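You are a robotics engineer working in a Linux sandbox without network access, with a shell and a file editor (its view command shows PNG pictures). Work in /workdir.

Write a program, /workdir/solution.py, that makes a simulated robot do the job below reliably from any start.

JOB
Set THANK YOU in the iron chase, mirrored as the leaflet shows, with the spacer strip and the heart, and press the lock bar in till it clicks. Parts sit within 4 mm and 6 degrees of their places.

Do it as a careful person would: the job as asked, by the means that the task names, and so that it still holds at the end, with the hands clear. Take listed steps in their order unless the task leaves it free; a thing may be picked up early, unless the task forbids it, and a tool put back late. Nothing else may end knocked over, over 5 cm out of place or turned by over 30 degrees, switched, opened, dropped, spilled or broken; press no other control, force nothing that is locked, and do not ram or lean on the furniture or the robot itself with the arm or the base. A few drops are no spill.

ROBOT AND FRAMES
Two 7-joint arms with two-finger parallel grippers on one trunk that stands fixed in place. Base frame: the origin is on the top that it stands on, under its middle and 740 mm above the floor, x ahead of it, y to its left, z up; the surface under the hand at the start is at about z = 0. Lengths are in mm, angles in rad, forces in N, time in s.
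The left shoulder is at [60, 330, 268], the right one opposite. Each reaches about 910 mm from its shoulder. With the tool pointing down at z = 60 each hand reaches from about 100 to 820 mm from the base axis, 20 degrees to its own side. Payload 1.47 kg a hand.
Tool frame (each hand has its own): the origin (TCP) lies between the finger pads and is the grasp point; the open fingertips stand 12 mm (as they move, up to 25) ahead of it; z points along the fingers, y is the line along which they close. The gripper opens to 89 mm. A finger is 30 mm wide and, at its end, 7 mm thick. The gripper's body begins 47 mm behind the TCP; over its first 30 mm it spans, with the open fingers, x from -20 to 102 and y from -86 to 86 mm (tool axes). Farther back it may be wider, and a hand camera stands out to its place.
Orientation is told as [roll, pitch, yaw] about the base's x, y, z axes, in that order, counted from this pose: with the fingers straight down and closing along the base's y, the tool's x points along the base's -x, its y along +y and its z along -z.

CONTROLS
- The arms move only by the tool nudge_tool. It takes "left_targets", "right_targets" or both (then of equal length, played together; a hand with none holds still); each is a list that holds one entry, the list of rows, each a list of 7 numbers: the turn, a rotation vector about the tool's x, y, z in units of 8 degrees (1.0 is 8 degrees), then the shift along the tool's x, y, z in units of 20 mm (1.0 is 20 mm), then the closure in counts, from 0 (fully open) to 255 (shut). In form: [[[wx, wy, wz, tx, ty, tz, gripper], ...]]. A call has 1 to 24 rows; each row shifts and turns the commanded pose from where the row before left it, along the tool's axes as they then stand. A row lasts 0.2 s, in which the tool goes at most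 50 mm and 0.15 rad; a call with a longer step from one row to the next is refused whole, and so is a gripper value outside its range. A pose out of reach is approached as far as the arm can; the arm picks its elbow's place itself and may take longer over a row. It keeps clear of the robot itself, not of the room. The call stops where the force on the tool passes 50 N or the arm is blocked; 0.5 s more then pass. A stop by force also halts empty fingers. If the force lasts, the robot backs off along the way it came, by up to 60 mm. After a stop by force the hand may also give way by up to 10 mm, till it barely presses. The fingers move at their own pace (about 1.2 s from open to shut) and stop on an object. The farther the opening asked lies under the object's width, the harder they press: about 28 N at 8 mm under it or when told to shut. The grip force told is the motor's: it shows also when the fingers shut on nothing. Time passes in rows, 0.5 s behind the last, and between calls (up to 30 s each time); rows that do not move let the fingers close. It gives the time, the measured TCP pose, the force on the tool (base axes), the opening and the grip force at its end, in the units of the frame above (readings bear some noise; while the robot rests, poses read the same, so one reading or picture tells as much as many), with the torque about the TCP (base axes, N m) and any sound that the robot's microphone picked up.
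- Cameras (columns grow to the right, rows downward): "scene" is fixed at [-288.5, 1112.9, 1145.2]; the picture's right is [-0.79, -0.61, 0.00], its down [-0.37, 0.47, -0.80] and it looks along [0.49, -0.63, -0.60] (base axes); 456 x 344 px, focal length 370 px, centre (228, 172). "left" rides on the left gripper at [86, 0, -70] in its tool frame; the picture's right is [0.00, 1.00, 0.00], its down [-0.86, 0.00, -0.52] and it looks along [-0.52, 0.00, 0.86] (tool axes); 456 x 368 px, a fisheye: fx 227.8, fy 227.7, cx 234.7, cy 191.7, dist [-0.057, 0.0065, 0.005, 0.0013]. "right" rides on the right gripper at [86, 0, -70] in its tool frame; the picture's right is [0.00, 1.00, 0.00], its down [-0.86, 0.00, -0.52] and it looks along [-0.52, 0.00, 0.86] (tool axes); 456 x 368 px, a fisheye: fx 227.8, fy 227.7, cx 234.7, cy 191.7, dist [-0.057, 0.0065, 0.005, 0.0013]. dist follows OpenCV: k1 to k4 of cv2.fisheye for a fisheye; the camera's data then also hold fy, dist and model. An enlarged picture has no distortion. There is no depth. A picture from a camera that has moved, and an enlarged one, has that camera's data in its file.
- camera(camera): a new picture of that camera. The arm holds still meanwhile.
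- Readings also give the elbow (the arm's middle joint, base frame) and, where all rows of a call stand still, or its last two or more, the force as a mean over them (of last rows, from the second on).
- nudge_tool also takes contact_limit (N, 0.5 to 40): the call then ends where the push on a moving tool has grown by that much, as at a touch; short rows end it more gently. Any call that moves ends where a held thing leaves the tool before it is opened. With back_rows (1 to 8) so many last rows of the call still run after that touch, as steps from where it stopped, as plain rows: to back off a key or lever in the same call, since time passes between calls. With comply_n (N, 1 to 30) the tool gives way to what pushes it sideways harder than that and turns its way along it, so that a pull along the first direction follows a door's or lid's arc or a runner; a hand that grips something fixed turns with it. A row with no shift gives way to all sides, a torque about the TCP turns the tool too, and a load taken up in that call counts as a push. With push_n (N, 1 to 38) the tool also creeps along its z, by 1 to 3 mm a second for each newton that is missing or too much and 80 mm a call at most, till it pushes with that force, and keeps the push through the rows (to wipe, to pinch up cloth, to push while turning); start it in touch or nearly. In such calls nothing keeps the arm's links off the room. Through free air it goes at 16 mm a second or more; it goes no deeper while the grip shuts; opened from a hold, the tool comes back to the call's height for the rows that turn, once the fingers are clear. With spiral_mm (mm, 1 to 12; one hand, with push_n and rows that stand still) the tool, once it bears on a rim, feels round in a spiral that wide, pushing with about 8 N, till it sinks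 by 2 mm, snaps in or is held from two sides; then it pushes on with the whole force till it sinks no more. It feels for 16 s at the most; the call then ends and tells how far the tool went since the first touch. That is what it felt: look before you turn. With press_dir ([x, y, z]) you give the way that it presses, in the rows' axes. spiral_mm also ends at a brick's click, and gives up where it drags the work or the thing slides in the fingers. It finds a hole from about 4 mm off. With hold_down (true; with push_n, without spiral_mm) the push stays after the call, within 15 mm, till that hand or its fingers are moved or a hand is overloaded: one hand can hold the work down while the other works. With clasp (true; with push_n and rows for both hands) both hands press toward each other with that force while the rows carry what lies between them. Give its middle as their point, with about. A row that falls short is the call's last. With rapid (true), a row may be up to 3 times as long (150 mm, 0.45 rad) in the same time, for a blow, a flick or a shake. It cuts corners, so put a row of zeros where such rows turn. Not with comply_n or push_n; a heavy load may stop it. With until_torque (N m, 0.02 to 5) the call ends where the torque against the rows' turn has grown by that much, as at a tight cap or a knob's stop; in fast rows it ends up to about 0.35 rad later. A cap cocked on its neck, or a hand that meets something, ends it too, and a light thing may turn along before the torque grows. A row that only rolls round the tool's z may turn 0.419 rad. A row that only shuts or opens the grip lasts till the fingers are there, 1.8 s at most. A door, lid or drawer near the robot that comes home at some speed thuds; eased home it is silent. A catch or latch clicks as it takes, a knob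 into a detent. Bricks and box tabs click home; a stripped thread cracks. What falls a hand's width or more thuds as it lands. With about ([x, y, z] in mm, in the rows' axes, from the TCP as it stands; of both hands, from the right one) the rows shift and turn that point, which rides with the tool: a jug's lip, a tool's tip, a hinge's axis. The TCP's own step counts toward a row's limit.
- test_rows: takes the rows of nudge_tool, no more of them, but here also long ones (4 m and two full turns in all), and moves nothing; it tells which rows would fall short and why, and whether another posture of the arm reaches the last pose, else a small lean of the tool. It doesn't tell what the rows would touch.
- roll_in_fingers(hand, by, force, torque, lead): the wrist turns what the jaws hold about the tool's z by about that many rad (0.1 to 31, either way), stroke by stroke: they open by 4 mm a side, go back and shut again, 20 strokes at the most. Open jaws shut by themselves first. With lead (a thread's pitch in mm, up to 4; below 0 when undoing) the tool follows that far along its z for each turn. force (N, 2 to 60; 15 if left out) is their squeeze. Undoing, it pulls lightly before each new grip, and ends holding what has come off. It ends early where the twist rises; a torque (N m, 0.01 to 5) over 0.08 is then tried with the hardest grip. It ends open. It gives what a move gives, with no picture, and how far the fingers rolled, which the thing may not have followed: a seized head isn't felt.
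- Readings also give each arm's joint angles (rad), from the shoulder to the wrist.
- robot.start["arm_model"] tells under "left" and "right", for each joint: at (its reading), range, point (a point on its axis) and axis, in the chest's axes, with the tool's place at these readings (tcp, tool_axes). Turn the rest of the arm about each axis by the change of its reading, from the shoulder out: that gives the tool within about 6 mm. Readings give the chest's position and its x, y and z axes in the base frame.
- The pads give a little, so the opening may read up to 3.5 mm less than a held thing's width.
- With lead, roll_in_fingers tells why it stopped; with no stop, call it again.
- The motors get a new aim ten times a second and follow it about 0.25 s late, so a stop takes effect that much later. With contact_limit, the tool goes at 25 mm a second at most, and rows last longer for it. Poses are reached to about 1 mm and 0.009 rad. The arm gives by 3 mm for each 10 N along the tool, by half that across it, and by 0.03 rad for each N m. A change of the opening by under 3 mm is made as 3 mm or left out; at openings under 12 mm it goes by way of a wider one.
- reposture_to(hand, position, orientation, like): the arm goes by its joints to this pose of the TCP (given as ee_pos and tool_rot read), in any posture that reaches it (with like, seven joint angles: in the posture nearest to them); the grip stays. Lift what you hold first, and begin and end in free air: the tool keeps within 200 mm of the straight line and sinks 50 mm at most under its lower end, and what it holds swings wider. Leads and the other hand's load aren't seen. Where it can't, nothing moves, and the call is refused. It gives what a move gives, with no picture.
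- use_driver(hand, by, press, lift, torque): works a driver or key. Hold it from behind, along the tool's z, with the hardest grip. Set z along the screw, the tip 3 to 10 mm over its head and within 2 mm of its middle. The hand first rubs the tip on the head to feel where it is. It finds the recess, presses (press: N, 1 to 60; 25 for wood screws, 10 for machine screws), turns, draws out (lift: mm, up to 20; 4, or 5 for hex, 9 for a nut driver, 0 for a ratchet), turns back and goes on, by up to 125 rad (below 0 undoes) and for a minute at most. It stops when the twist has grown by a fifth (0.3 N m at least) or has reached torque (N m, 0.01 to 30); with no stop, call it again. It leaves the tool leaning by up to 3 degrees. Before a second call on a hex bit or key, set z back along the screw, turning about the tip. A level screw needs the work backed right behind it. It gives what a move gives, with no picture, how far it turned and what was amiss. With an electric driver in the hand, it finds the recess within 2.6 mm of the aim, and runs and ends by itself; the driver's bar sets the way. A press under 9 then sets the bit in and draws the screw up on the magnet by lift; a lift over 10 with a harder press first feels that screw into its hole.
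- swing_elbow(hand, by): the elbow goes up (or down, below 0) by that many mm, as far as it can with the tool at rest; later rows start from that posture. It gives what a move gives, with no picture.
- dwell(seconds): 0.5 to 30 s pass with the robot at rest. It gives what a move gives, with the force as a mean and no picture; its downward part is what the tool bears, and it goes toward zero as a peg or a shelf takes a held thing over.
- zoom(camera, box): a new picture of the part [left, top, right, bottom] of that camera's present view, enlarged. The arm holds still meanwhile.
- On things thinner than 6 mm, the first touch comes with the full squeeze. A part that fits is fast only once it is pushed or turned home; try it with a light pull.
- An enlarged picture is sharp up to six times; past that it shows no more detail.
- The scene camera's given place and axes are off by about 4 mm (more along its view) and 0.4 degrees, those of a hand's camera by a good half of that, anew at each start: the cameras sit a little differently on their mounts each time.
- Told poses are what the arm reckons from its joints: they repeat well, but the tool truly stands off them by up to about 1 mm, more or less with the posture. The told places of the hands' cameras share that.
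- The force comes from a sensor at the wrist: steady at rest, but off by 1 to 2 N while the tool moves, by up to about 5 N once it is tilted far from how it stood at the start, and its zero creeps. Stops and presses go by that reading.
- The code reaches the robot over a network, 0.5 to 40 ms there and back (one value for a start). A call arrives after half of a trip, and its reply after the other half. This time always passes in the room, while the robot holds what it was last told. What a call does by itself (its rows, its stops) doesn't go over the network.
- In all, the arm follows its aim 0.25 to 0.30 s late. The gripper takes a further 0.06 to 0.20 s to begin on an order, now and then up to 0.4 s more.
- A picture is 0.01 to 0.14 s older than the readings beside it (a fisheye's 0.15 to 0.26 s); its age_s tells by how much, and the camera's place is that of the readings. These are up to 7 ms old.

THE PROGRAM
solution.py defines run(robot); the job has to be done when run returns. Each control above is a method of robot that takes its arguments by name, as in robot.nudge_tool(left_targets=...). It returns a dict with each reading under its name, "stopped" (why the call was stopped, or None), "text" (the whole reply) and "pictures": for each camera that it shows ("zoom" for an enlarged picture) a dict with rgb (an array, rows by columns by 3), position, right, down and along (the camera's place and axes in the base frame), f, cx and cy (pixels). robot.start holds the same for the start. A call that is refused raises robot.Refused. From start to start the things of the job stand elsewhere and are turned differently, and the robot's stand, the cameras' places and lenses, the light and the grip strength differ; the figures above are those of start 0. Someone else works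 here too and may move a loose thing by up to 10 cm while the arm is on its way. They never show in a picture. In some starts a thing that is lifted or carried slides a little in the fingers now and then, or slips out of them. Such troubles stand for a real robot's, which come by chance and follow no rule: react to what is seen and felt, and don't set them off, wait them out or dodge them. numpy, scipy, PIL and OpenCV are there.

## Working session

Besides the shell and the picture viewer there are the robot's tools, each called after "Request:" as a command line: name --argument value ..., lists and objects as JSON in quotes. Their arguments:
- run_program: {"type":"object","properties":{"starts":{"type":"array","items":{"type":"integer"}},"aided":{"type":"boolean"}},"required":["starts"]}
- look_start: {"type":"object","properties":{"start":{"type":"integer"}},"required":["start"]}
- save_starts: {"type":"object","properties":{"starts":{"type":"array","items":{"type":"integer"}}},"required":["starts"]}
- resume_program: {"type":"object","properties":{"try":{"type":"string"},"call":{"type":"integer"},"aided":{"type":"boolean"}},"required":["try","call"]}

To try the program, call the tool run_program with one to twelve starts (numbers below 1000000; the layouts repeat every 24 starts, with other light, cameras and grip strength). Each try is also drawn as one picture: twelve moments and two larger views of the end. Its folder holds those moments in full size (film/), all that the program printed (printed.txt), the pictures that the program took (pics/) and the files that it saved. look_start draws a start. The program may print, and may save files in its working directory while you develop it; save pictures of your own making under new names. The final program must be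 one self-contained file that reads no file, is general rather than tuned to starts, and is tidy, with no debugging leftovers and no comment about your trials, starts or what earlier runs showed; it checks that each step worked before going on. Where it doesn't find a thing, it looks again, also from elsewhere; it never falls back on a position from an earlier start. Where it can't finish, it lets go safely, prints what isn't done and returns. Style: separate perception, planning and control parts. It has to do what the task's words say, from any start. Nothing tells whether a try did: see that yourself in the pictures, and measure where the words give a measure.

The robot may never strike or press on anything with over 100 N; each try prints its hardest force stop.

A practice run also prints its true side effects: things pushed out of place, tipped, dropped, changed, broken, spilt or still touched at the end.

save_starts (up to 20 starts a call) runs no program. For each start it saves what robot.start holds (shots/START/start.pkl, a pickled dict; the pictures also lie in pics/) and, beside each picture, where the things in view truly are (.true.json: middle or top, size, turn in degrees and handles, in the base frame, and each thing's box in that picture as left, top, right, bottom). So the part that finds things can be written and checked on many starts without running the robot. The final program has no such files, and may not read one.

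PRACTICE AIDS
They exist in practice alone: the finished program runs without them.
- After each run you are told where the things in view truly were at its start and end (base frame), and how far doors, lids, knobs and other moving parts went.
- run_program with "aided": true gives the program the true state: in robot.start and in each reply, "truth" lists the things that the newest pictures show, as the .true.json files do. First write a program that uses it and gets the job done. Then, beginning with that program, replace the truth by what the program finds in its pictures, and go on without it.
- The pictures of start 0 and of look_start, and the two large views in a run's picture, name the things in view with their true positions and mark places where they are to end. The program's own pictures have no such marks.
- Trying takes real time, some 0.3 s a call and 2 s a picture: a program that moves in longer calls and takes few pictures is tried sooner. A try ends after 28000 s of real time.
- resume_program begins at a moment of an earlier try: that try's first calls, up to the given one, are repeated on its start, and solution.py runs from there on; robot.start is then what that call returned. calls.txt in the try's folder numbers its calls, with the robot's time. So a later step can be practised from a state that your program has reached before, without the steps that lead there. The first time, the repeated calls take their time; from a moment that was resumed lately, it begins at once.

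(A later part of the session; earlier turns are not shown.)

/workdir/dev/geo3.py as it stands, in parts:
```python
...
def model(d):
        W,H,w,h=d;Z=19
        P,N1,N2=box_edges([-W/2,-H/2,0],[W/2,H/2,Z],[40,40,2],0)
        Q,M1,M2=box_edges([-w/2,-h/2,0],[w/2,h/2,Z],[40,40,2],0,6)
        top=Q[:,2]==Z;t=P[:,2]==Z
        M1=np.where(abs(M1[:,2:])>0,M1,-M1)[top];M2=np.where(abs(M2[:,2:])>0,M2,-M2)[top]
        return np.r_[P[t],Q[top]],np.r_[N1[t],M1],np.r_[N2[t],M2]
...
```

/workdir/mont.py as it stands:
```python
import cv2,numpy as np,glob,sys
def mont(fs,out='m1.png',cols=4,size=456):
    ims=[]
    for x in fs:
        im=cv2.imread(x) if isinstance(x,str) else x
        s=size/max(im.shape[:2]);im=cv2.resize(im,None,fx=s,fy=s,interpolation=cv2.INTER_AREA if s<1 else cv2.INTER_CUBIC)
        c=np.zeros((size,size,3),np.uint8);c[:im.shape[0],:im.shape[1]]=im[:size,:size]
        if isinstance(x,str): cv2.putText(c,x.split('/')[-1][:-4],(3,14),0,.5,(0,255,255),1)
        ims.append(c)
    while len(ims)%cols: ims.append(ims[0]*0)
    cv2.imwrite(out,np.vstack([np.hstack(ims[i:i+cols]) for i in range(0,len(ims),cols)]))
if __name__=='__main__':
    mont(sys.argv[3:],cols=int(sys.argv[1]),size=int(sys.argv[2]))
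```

View /workdir/m1.png

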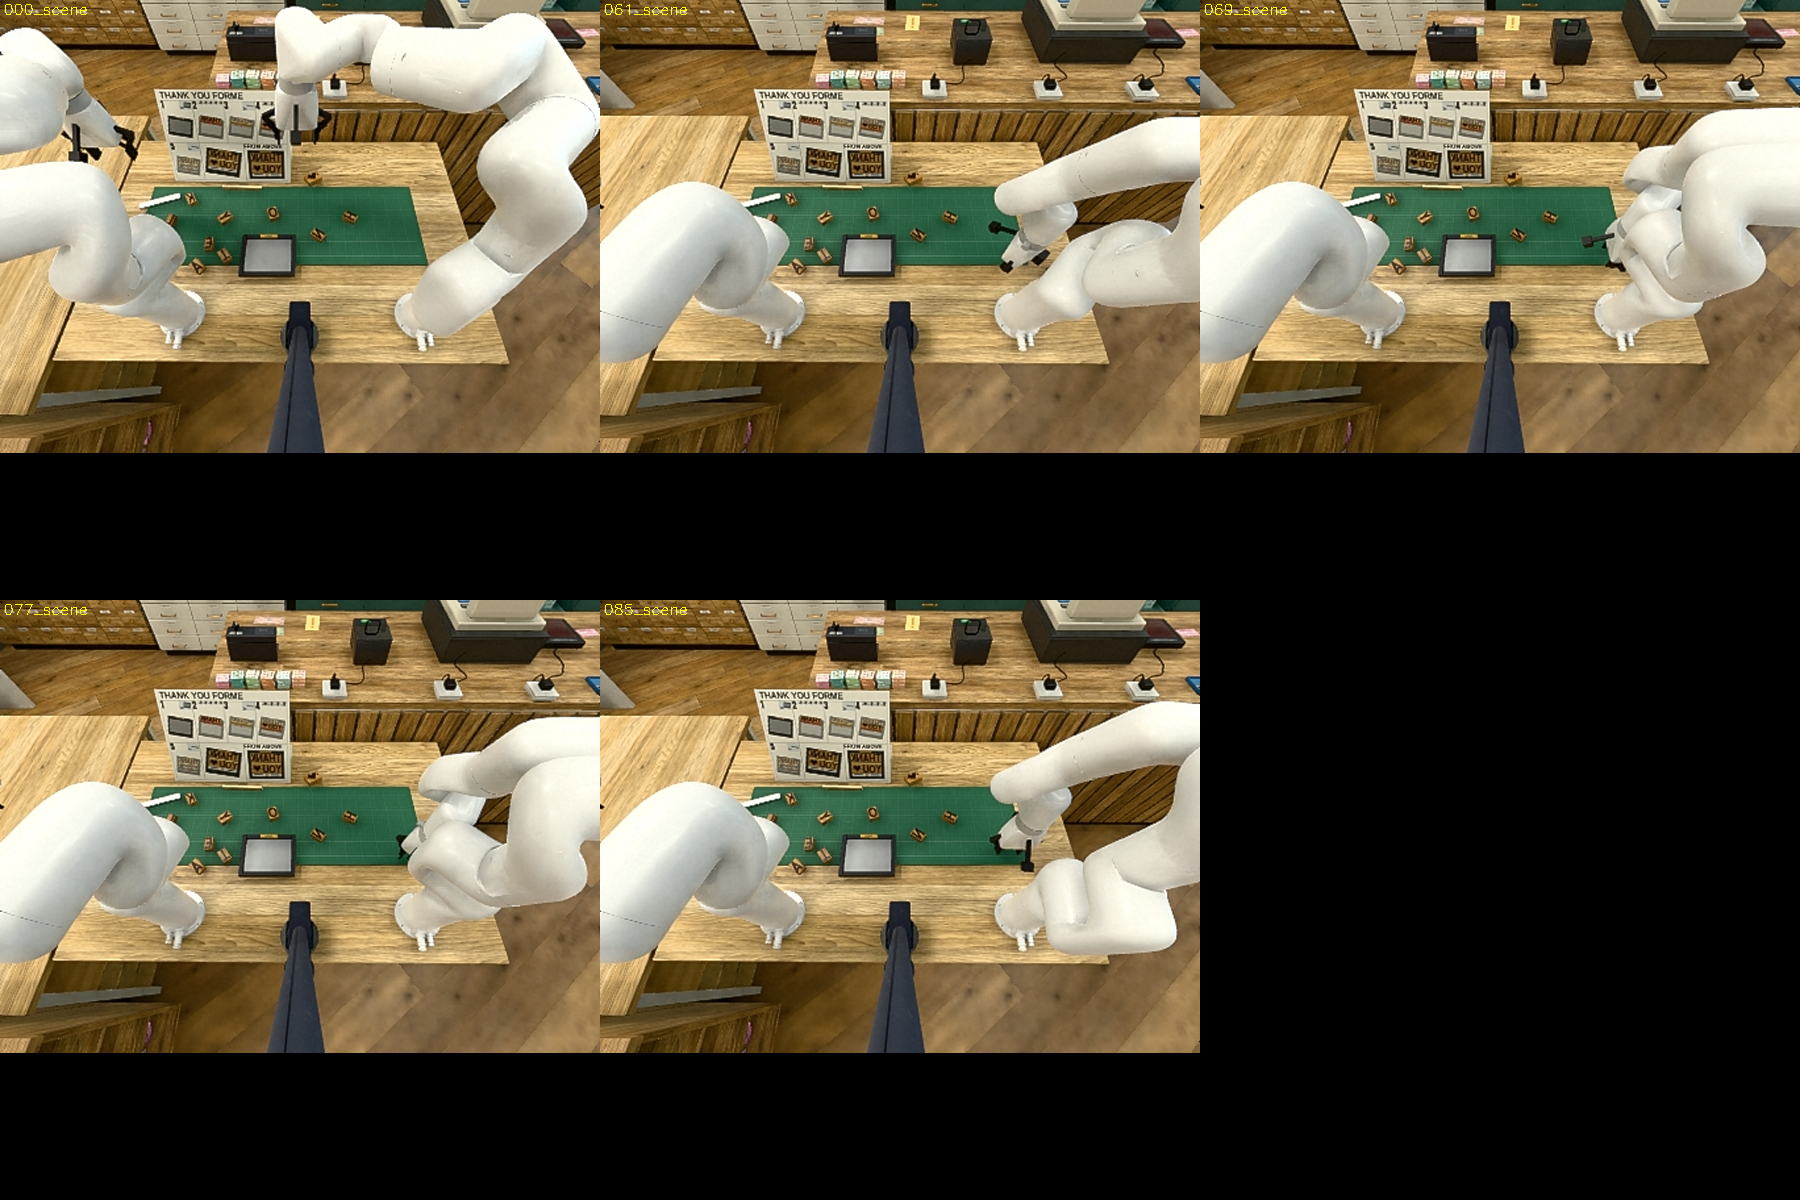

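```bash
mkdir -p /workdir/src; cd /workdir/src; cat > a_geometry.py <<'E'
"""Sets THANK YOU, mirrored, in the iron chase and presses the lock bar home.

Lengths are in mm, angles in rad, poses are 4 x 4 matrices.  The file has five
parts: geometry and models, perception, planning, control, and the job itself.
"""
from dataclasses import dataclass, field

import cv2
import numpy as np
from scipy.spatial.transform import Rotation

# =============================================================================
# Geometry and models
# =============================================================================

X, Y, Z = np.eye(3)
TOOL_DOWN = np.diag([-1.0, 1.0, -1.0])


def rotation(vector):
    return cv2.Rodrigues(np.asarray(vector, float))[0]


def rotation_vector(matrix):
    return Rotation.from_matrix(matrix).as_rotvec()


def pose(position=(0, 0, 0), axes=np.eye(3)):
    result = np.eye(4)
    result[:3, :3], result[:3, 3] = axes, position
    return result


def turn(vector):
    return pose(axes=rotation(vector))


def inverse(frame):
    return pose(-frame[:3, :3].T @ frame[:3, 3], frame[:3, :3].T)


def apply(frame, points):
    return np.asarray(points, float) @ frame[:3, :3].T + frame[:3, 3]


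def unit(vectors):
    return vectors / (np.linalg.norm(vectors, axis=-1, keepdims=True) + 1e-12)


def wrap(angle):
    return (angle + np.pi) % (2 * np.pi) - np.pi


def distance(a, b):
    """The shift and the angle between two poses."""
    return (np.linalg.norm(a[:3, 3] - b[:3, 3]),
            np.linalg.norm(rotation_vector(a[:3, :3].T @ b[:3, :3])))


def tool_pose(position, yaw, pitch=0.0):
    """Fingers down; at yaw 0 the camera is on the robot's side of the hand."""
    return pose(position, rotation(yaw * Z) @ rotation(pitch * Y) @ TOOL_DOWN)


def heading(frame):
    return np.arctan2(frame[1, 0], frame[0, 0])


def levelled(axes):
    """The nearest axes of which one is exactly vertical."""
    k = np.argmax(abs(axes[2]))
    up = axes[:, k] * np.sign(axes[2, k])
    return rotation(unit(np.cross(up, Z)) * np.arccos(min(up[2], 1.0))) @ axes


def arc(x, y, radius, first, last, steps=8):
    angles = np.radians(np.linspace(first, last, steps + 1))
    return [(x + radius * np.cos(a), y + radius * np.sin(a)) for a in angles]


def heart_outline():
    t = np.linspace(2 * np.pi, 0, 28, endpoint=False)
    height = 13 * np.cos(t) - 5 * np.cos(2 * t) - 2 * np.cos(3 * t) - np.cos(4 * t)
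    return list(zip(17.1 * np.sin(t) ** 3, 1.15 * height + 2.5))


def rectangle(x0, y0, x1, y1):
    return [(x0, y0), (x1, y0), (x1, y1), (x0, y1)]


@dataclass(eq=False)
class Shape:
    """A box about its middle (x wide, y toward the head, z up).

    The face outlines, counter-clockwise and holes clockwise, stand `relief` above it.
    """
    name: str
    size: tuple
    face: list = field(default_factory=list)
    relief: float = 0.0
    reversible: bool = False

    def __post_init__(self):
        self.half = np.array(self.size) / 2
        self.face = [np.array(outline, float) for outline in self.face]


def block(name, width, *face, reversible=False):
    return Shape(name, (width, 42.0, 20.0), list(face), 3.3, reversible)


BLOCKS = {shape.name: shape for shape in (
    block("T", 27.0, [(-11.5, 18.5), (-11.5, 12.3), (-3.2, 12.3), (-3.2, -18.5), (3.2, -18.5),
                      (3.2, 12.3), (11.5, 12.3), (11.5, 18.5)]),
    block("H", 28.0, [(-12, 18.5), (-12, -18.5), (-5.8, -18.5), (-5.8, -3.1), (5.8, -3.1),
                      (5.8, -18.5), (12, -18.5), (12, 18.5), (5.8, 18.5), (5.8, 3.1),
                      (-5.8, 3.1), (-5.8, 18.5)], reversible=True),
    block("A", 30.0, [(-3.4, 18.5), (-13, -18.5), (-6.5, -18.5), (-4.4, -10.5), (4.4, -10.5),
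                      (6.5, -18.5), (13, -18.5), (3.4, 18.5)],
          [(0, 6.5), (2.9, -4.7), (-2.9, -4.7)]),
    block("N", 29.0, [(-12.5, 18.5), (-12.5, -18.5), (-5.4, -18.5), (6.3, 5.3), (6.3, -18.5),
                      (12.5, -18.5), (12.5, 18.5), (5.4, 18.5), (-6.3, -5.3), (-6.3, 18.5)],
          reversible=True),
    block("K", 26.0, [(-11, 18.5), (-1.6, 1.6), (-11, -18.5), (-4.3, -18.5), (2.2, -4.7),
                      (4.8, -4.7), (4.8, -18.5), (11, -18.5), (11, 18.5), (4.8, 18.5), (4.8, 3),
                      (-4.4, 18.5)]),
    block("Y", 28.5, [(-12.25, 18.5), (-3.3, -1.8), (-3.3, -18.5), (3.3, -18.5), (3.3, -1.8),
                      (12.25, 18.5), (5.5, 18.5), (0, 6.3), (-5.5, 18.5)]),
    block("O", 30.5, arc(0, 5.25, 13.25, 0, 180) + arc(0, -5.25, 13.25, 180, 360),
          arc(0, 5.25, 7.05, 180, 0) + arc(0, -5.25, 7.05, 360, 180), reversible=True),
    block("U", 27.5, [(-11.75, 18.5)] + arc(0, -6.75, 11.75, 180, 360)
          + [(11.75, 18.5), (5.55, 18.5)] + arc(0, -6.75, 5.55, 360, 180) + [(-5.55, 18.5)]),
    block("heart", 53.5, heart_outline(), arc(21.45, 0, 2.5, 0, 315, 7),
          arc(-21.45, 0, 2.5, 0, 315, 7)),
    block("L", 22.5, [(3.05, 18.5), (3.05, -12.3), (-9.25, -12.3), (-9.25, -18.5),
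                      (9.25, -18.5), (9.25, 18.5)]),
    block("E", 24.5, [(-10.25, 18.5), (-10.25, 12.3), (4.05, 12.3), (4.05, 3.1), (-7, 3.1),
                      (-7, -3.1), (4.05, -3.1), (4.05, -12.3), (-10.25, -12.3), (-10.25, -18.5),
                      (10.25, -18.5), (10.25, 18.5)]),
)}
SPACER = Shape("spacer", (140.0, 9.0, 18.0), reversible=True)
LOCK_BAR = Shape("lock bar", (138.0, 16.0, 20.0),
                 [rectangle(-60, -2, -20, 2), rectangle(20, -2, 60, 2)], reversible=True)
CHASE = Shape("chase", (168.0, 136.0, 19.0), [rectangle(-26.4, 57, 26.4, 66.8)])
SHAPES = {**BLOCKS, **{shape.name: shape for shape in (SPACER, LOCK_BAR, CHASE)}}

BED = np.array([71.15, 55.15])          # half the room inside the chase
BED_Z = 4.0 - CHASE.half[2]             # its floor, from the chase's middle
MAT_TOP = 8.0
ROWS = (("K", "N", "A", "H", "T"), ("heart", "U", "O", "Y"))     # left to right, head up

FINGER_HALF_WIDTH = 15.0
FINGER_THICKNESS = 7.0
FULLY_OPEN = 88.8
CAMERA_IN_TOOL = pose((86, 0, -70), np.array([[0, -0.857, -0.515], [1, 0, 0], [0, -0.515, 0.857]]))


def fingertip(opening):
    """How far the fingertips stand ahead of the TCP; their links swing on an arc."""
    return np.sqrt(55.0 ** 2 - (opening / 2 - 8.5) ** 2) - 30.4
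E
cat > c_kinematics.py <<'E'


# =============================================================================
# Planning
# =============================================================================

class ArmModel:
    """Kinematics of one arm, for many postures at once."""

    def __init__(self, description, chest):
        axes, shift = np.eye(3), np.zeros(3)
        self.points, self.axes = [], []
        for angle, point, axis in zip(description["at"], np.array(description["point"]),
                                      np.array(description["axis"])):
            self.points.append(axes @ point + shift + chest)
            self.axes.append(np.round(axes @ axis))
            undo = rotation(-angle * unit(axis))
            shift, axes = axes @ (point - undo @ point) + shift, axes @ undo
        self.tcp = axes @ description["tcp"] + shift + chest
        self.tool_axes = np.round(axes @ np.array(description["tool_axes"]).T)
        limits = np.array(description["range"])
        self.middle, self.half_range = limits.mean(1), (limits[:, 1] - limits[:, 0]) / 2
        self.base = self.points[0][:2]
        self.sense = self.axes[0][2]

    def forward(self, joints):
        """TCP positions and axes, and the joints' points and axes."""
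        frame = np.tile(np.eye(3), (len(joints), 1, 1))
        at = np.tile(self.points[0], (len(joints), 1))
        points, axes = [], []
        for i, axis in enumerate(self.axes):
            at = at + frame @ (self.points[i] - self.points[max(i - 1, 0)])
            points.append(at)
            axes.append(frame @ axis)
            cross, angle = np.cross(np.eye(3), axis), joints[:, i, None, None]
            frame = frame @ (np.eye(3) + np.sin(angle) * cross
                             + (1 - np.cos(angle)) * (cross @ cross))
        return (at + frame @ (self.tcp - self.points[6]), frame @ self.tool_axes,
                np.stack(points, 1), np.stack(axes, 1))

    def solve(self, targets, seeds, rounds=30):
        """Joint angles near the seeds, and their margin to the limits (-1: not reached)."""
        joints = np.array(seeds, float)
        for i in range(rounds):
            position, frame, points, axes = self.forward(joints)
            error = np.c_[(targets[:, :3, 3] - position) / 300,
                          rotation_vector(targets[:, :3, :3] @ frame.transpose(0, 2, 1))]
            transposed = np.concatenate([np.cross(axes, position[:, None] - points) / 300, axes], 2)
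            jacobian = transposed.transpose(0, 2, 1)
            margin = self.half_range - abs(joints - self.middle)
            ease = -np.sign(joints - self.middle) * np.clip(0.25 - margin, 0, 0.15)
            ease *= i < rounds - 5
            rest = error[..., None] - jacobian @ ease[..., None]
            step = ease + (transposed @ np.linalg.solve(jacobian @ transposed + 5e-4 * np.eye(6),
                                                        rest))[..., 0]
            joints += step * np.minimum(1, 0.35 / (abs(step).max(1, keepdims=True) + 1e-9))
        reached = (abs(error).max(1) < 2e-3) & (points[:, 3, 2] > 330)
        return joints, np.where(reached, margin.min(1), -1.0)

    def polar(self, position):
        offset = np.asarray(position)[..., :2] - self.base
        return np.hypot(offset[..., 0], offset[..., 1]), np.arctan2(offset[..., 1], offset[..., 0])

    def seeds(self, targets, tuck):
        """Rough postures: plain (tuck 0), or with the hand tucked under the forearm (1, -1)."""
        azimuth = self.polar(targets[:, :3, 3])[1]
        yaw = np.arctan2(-targets[:, 0, 1], targets[:, 1, 1])
        if tuck:
            seed = np.array([1.1 * tuck, -0.25, -0.9 * tuck, 2.8, 2.7 * tuck, -0.5, 0.55 * tuck])
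        else:
            seed = np.array([0, 0, 0, 2.0, 0, 1.0, np.pi])
        seeds = np.tile(seed, (len(targets), 1))
        seeds[:, 0] += self.sense * azimuth
        seeds[:, 6] = wrap(seeds[:, 6] + self.sense * (azimuth - yaw))
        return seeds

    def postures(self, targets):
        """The best posture for each target, and its cost (infinite: out of reach)."""
        targets = np.array(targets)
        best, costs = np.zeros((len(targets), 7)), np.full(len(targets), np.inf)
        radius = self.polar(targets[:, :3, 3])[0]
        for tuck in (0, 1, -1):
            rows = np.flatnonzero((costs > 2) & (radius < (300 if tuck else 860)))
            if not len(rows):
                continue
            joints, margin = self.solve(targets[rows], self.seeds(targets[rows], tuck))
            cost = 2.0 * abs(tuck) + 12 * np.clip(0.25 - margin, 0, 1)
            cost += 3 * np.clip(0.7 - joints[:, 3], 0, 1)
            if not tuck:
                cost += 2 * np.clip(abs(joints[:, 2]) - 0.3, 0, 2)
                cost += 3 * np.clip(abs(joints[:, 6]) - 2.6, 0, 1)
            cost[(margin < 0.1) | (joints[:, 3] < 0.4)] = np.inf
            better = cost < costs[rows]
            best[rows[better]], costs[rows[better]] = joints[better], cost[better]
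        return best, costs


def tuck_of(joints):
    return int(np.sign(joints[4])) if abs(joints[4]) > 1.9 and joints[5] < 0 else 0
E
cat > e_control.py <<'E'


# =============================================================================
# Control
# =============================================================================

class Trouble(Exception):
    """A step did not work out; the caller may look again and repeat it."""


class Hand:
    """One arm with its gripper and camera."""

    def __init__(self, robot, side):
        self.robot, self.side = robot, side
        self.model = ArmModel(robot.start["arm_model"][side],
                              np.array(robot.start["chest position"]))
        self.mount_error = np.eye(4)
        self.read(robot.start)
        self.aim = self.pose.copy()
        self.closure = 0.0

    def read(self, reply):
        side = self.side
        self.reply = reply
        self.pose = pose(reply[side + "_ee_pos"],
                         Rotation.from_euler("xyz", reply[side + "_tool_rot"]).as_matrix()
                         @ TOOL_DOWN)
        self.joints = np.array(reply[side + "_joint angles"])
        self.force = np.array(reply[side + "_wrist_force"])
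        self.opening = reply[side + "_width"]

    def rows(self, waypoints, step=45.0):
        rows, last = [], self.aim
        for waypoint in waypoints:
            shift, spin = waypoint[:3, 3] - last[:3, 3], rotation_vector(
                last[:3, :3].T @ waypoint[:3, :3])
            count = int(max(np.linalg.norm(shift) / step, np.linalg.norm(spin) / 0.14)) + 1
            for k in range(count):
                axes = last[:3, :3] @ rotation(spin * k / count)
                row = [*spin / count / np.radians(8), *axes.T @ shift / count / 20, self.closure]
                rows.append([float(value) for value in row])
            last = waypoint
        return rows

    def nudge(self, rows, **options):
        self.read(self.robot.nudge_tool(**{self.side + "_targets": [rows]}, **options))
        return not self.reply["stopped"] and "out of reach" not in self.reply["text"]

    def follow(self, waypoints, step=45.0, **options):
        """Moves through the waypoints in straight lines; tells whether it got to the last."""
        rows = self.rows(waypoints, step)
        arrived = all(self.nudge(rows[i:i + 24], **options) for i in range(0, len(rows), 24))
        shift, angle = distance(self.pose, waypoints[-1])
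        self.aim = (waypoints[-1] if arrived and shift < 1.0 and angle < 0.008 else self.pose).copy()
        return arrived and shift < 6 and angle < 0.05

    def reposture(self, target, joints):
        orientation = Rotation.from_matrix(target[:3, :3] @ TOOL_DOWN).as_euler("xyz")
        try:
            self.read(self.robot.reposture_to(hand=self.side, position=target[:3, 3].tolist(),
                                              orientation=orientation.tolist(),
                                              like=[float(angle) for angle in joints]))
        except self.robot.Refused:
            return False
        arrived = distance(self.pose, target)[0] < 4
        self.aim = (target if arrived else self.pose).copy()
        return arrived

    def set_opening(self, opening):
        self.closure = float(np.clip((FULLY_OPEN - opening) / 0.35, 0, 255))
        self.nudge([[0, 0, 0, 0, 0, 0, self.closure]])
E
cd ..; cat src/a_geometry.py src/c_kinematics.py src/e_control.py > solution.py; cat >> solution.py <<'E'
import pickle
def fish(cam,T,P):
    q=apply(inverse(T),P);r=np.hypot(q[:,0],q[:,1])+1e-9;t=np.arctan2(r,q[:,2]);k=cam['dist'];td=t*(1+k[0]*t**2+k[1]*t**4+k[2]*t**6+k[3]*t**8)
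    return np.c_[cam['cx']+cam['f']*td*q[:,0]/r,cam['cy']+cam['fy']*td*q[:,1]/r]
def zoom(h,P):
    u=fish(h.robot.start['pictures'][h.side],h.pose@CAMERA_IN_TOOL,P);lo=np.maximum(u.min(0),0);hi=np.minimum(u.max(0),[456,368])
    return h.robot.zoom(camera=h.side,box=[*lo.tolist(),*hi.tolist()])
def go(h,T):
    q,c=h.model.postures([T]);ok=h.reposture(T,q[0]);print(h.side,ok,c,np.round(h.joints-q[0],2),h.reply['time_s']);return ok
def run(robot):
    H=[Hand(robot,'left'),Hand(robot,'right')];LOG=[];TR={}
    for h in H: h.follow([pose(np.r_[h.pose[:2,3],400],h.pose[:3,:3])])
    park=lambda h:tool_pose([150,np.sign(h.model.base[1])*620,380],np.pi+np.sign(h.model.base[1])*1.27)
    for h in H+H:
        if distance(h.pose,park(h))[0]>5: go(h,park(h))
    for h in H:
        s=np.sign(h.model.base[1])
        for y in (495*s,165*s):
            T=tool_pose([0,0,0],np.pi,.12);T[:3,3]=np.array([430,y,470])-T[:3,:3]@CAMERA_IN_TOOL[:3,3]
            go(h,T);o=robot.camera(camera=h.side);st=dict(side=h.side,tool=h.pose,native=o['pictures'][h.side],tiles=[])
            for x0,x1 in ((50,345),(325,610)):
                for y0,y1 in ((-270,10),(-10,270)):
                    o=zoom(h,[[a,y+b,20] for a in np.linspace(x0,x1,3) for b in np.linspace(y0,y1,3)]);st['tiles'].append(o['pictures']['zoom'])
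                    TR.update({t['name']:t for t in o.get('truth',[])})
            LOG.append(st)
        o=zoom(h,apply(h.pose,[[x,y,z] for x in(-18,18) for y in(-58,58) for z in(-10,16)]));st['fingers']=o['pictures']['zoom'];st['opening']=h.opening
        go(h,park(h))
    pickle.dump((LOG,TR),open('log.pkl','wb'))
E
```

```text
(no output)
```

Request:
run_program --starts '[6]' --aided true

```text
start 6: the program ran to its end; ended at 24 s after 32 calls; force stops 0; side effects: none; picture: runs/009_start6/film.png
truly, at the start (base frame, mm): iron chase middle [151.0, -498.0, 17.0], turned 167.0 degrees; letter t block middle [153.0, 127.0, 20.0], turned -139.0 degrees; letter h block middle [448.0, -343.0, 20.0], turned 91.0 degrees; letter a block middle [167.0, 184.0, 20.0], turned 121.0 degrees; letter n block middle [154.0, -73.0, 20.0], turned 16.0 degrees; letter k block middle [226.0, 217.0, 20.0], turned -2.0 degrees; letter y block middle [148.0, 61.0, 20.0], turned -136.0 degrees; letter o block middle [276.0, 23.0, 20.0], turned 99.0 degrees; letter u block middle [240.0, -644.0, 20.0], turned 24.0 degrees; heart block middle [346.0, -358.0, 20.0], turned -63.0 degrees; spacer strip middle [408.0, -132.0, 17.0], turned -128.0 degrees; lock bar middle [382.0, 150.0, 16.0], turned -121.0 degrees; wood type leaflet middle [588.0, -22.0, 133.0], turned -91.0 degrees; green work mat middle [303.0, -220.0, 4.0], turned -89.0 degrees; letter e block middle [213.0, -2.0, 20.0], turned -85.0 degrees; letter l block middle [295.0, 140.0, 20.0], turned -99.0 degrees
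truly, at the end (base frame, mm): iron chase middle [151.0, -498.0, 17.0], turned 167.0 degrees; letter t block middle [153.0, 127.0, 20.0], turned -139.0 degrees; letter h block middle [448.0, -343.0, 20.0], turned 91.0 degrees; letter a block middle [167.0, 184.0, 20.0], turned 121.0 degrees; letter n block middle [154.0, -73.0, 20.0], turned 16.0 degrees; letter k block middle [226.0, 217.0, 20.0], turned -2.0 degrees; letter y block middle [148.0, 61.0, 20.0], turned -136.0 degrees; letter o block middle [276.0, 23.0, 20.0], turned 99.0 degrees; letter u block middle [240.0, -644.0, 20.0], turned 24.0 degrees; heart block middle [346.0, -358.0, 20.0], turned -63.0 degrees; spacer strip middle [408.0, -132.0, 17.0], turned -128.0 degrees; lock bar middle [382.0, 150.0, 16.0], turned -121.0 degrees
left True [0.] [ 0.04 -0.   -0.03  0.   -0.01  0.    0.02] 5.6
right True [0.] [ 0.04 -0.   -0.03  0.   -0.01 -0.    0.02] 9.2
left True [0.] [-0.01 -0.    0.01  0.    0.   -0.   -0.  ] 10.8
left True [0.] [ 0.02  0.   -0.01 -0.   -0.01  0.    0.02] 12.8
left True [0.] [ 0.04 -0.   -0.03  0.   -0.02 -0.    0.02] 15.7
right True [0.] [-0.01  0.    0.01 -0.    0.    0.   -0.01] 18.0
right True [0.] [ 0.02  0.   -0.02 -0.   -0.01  0.    0.01] 20.9
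right True [0.] [ 0.04 -0.   -0.03  0.   -0.02 -0.    0.02] 23.7
```

```bash
cd /workdir; d=$(ls -d runs/* | tail -1); python3 mont.py 6 330 $d/pics/*zoom.png
```

```text
(no output)
```

View /workdir/m1.png

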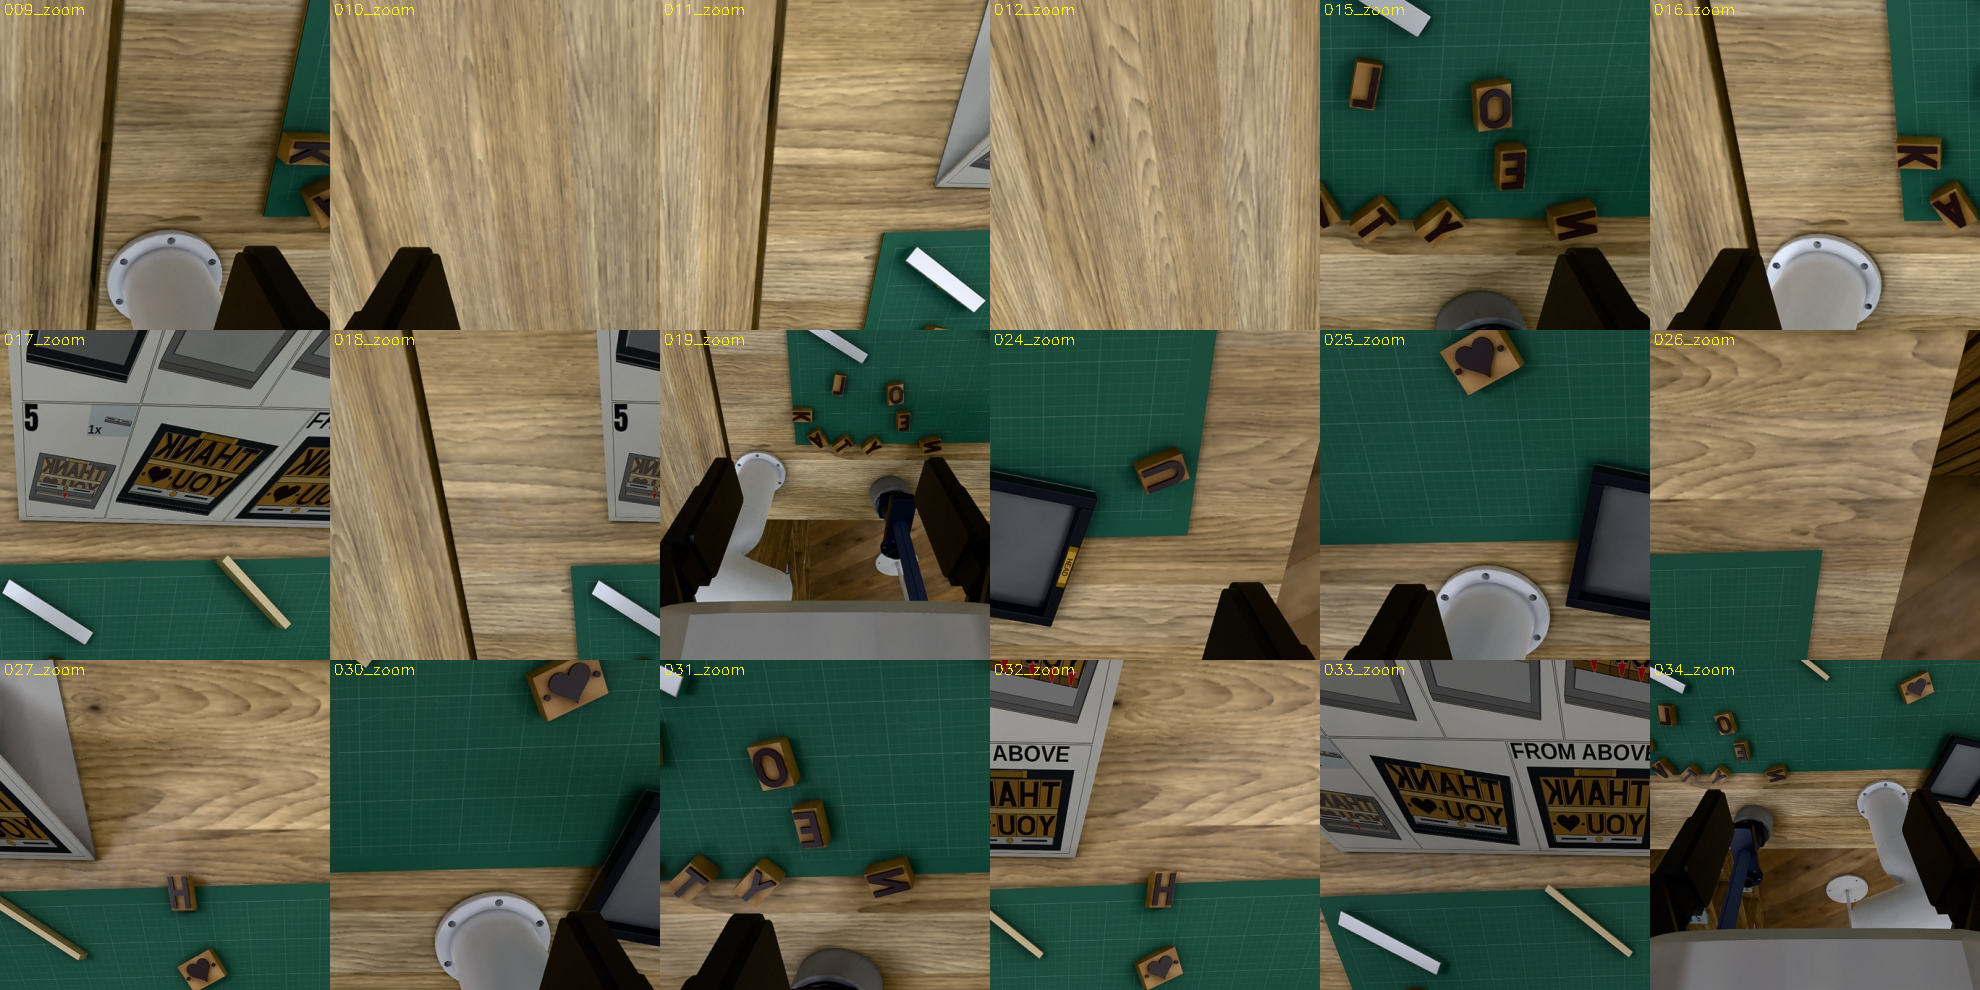

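```bash
cd /workdir; sed -i 's/np.array(\[430,y,470\])/np.array([400,y,470])/; s/((50,345),(325,610))/((30,320),(300,600))/; s/;print(h.side,ok,c,np.round(h.joints-q\[0\],2),h.reply\[.time_s.\]);return ok/;ok or print("FAIL",h.side);return ok/' solution.py; grep -n "FAIL" solution.py | cut -c1-150
```

```text
340:    q,c=h.model.postures([T]);ok=h.reposture(T,q[0]);ok or print("FAIL",h.side);return ok
```

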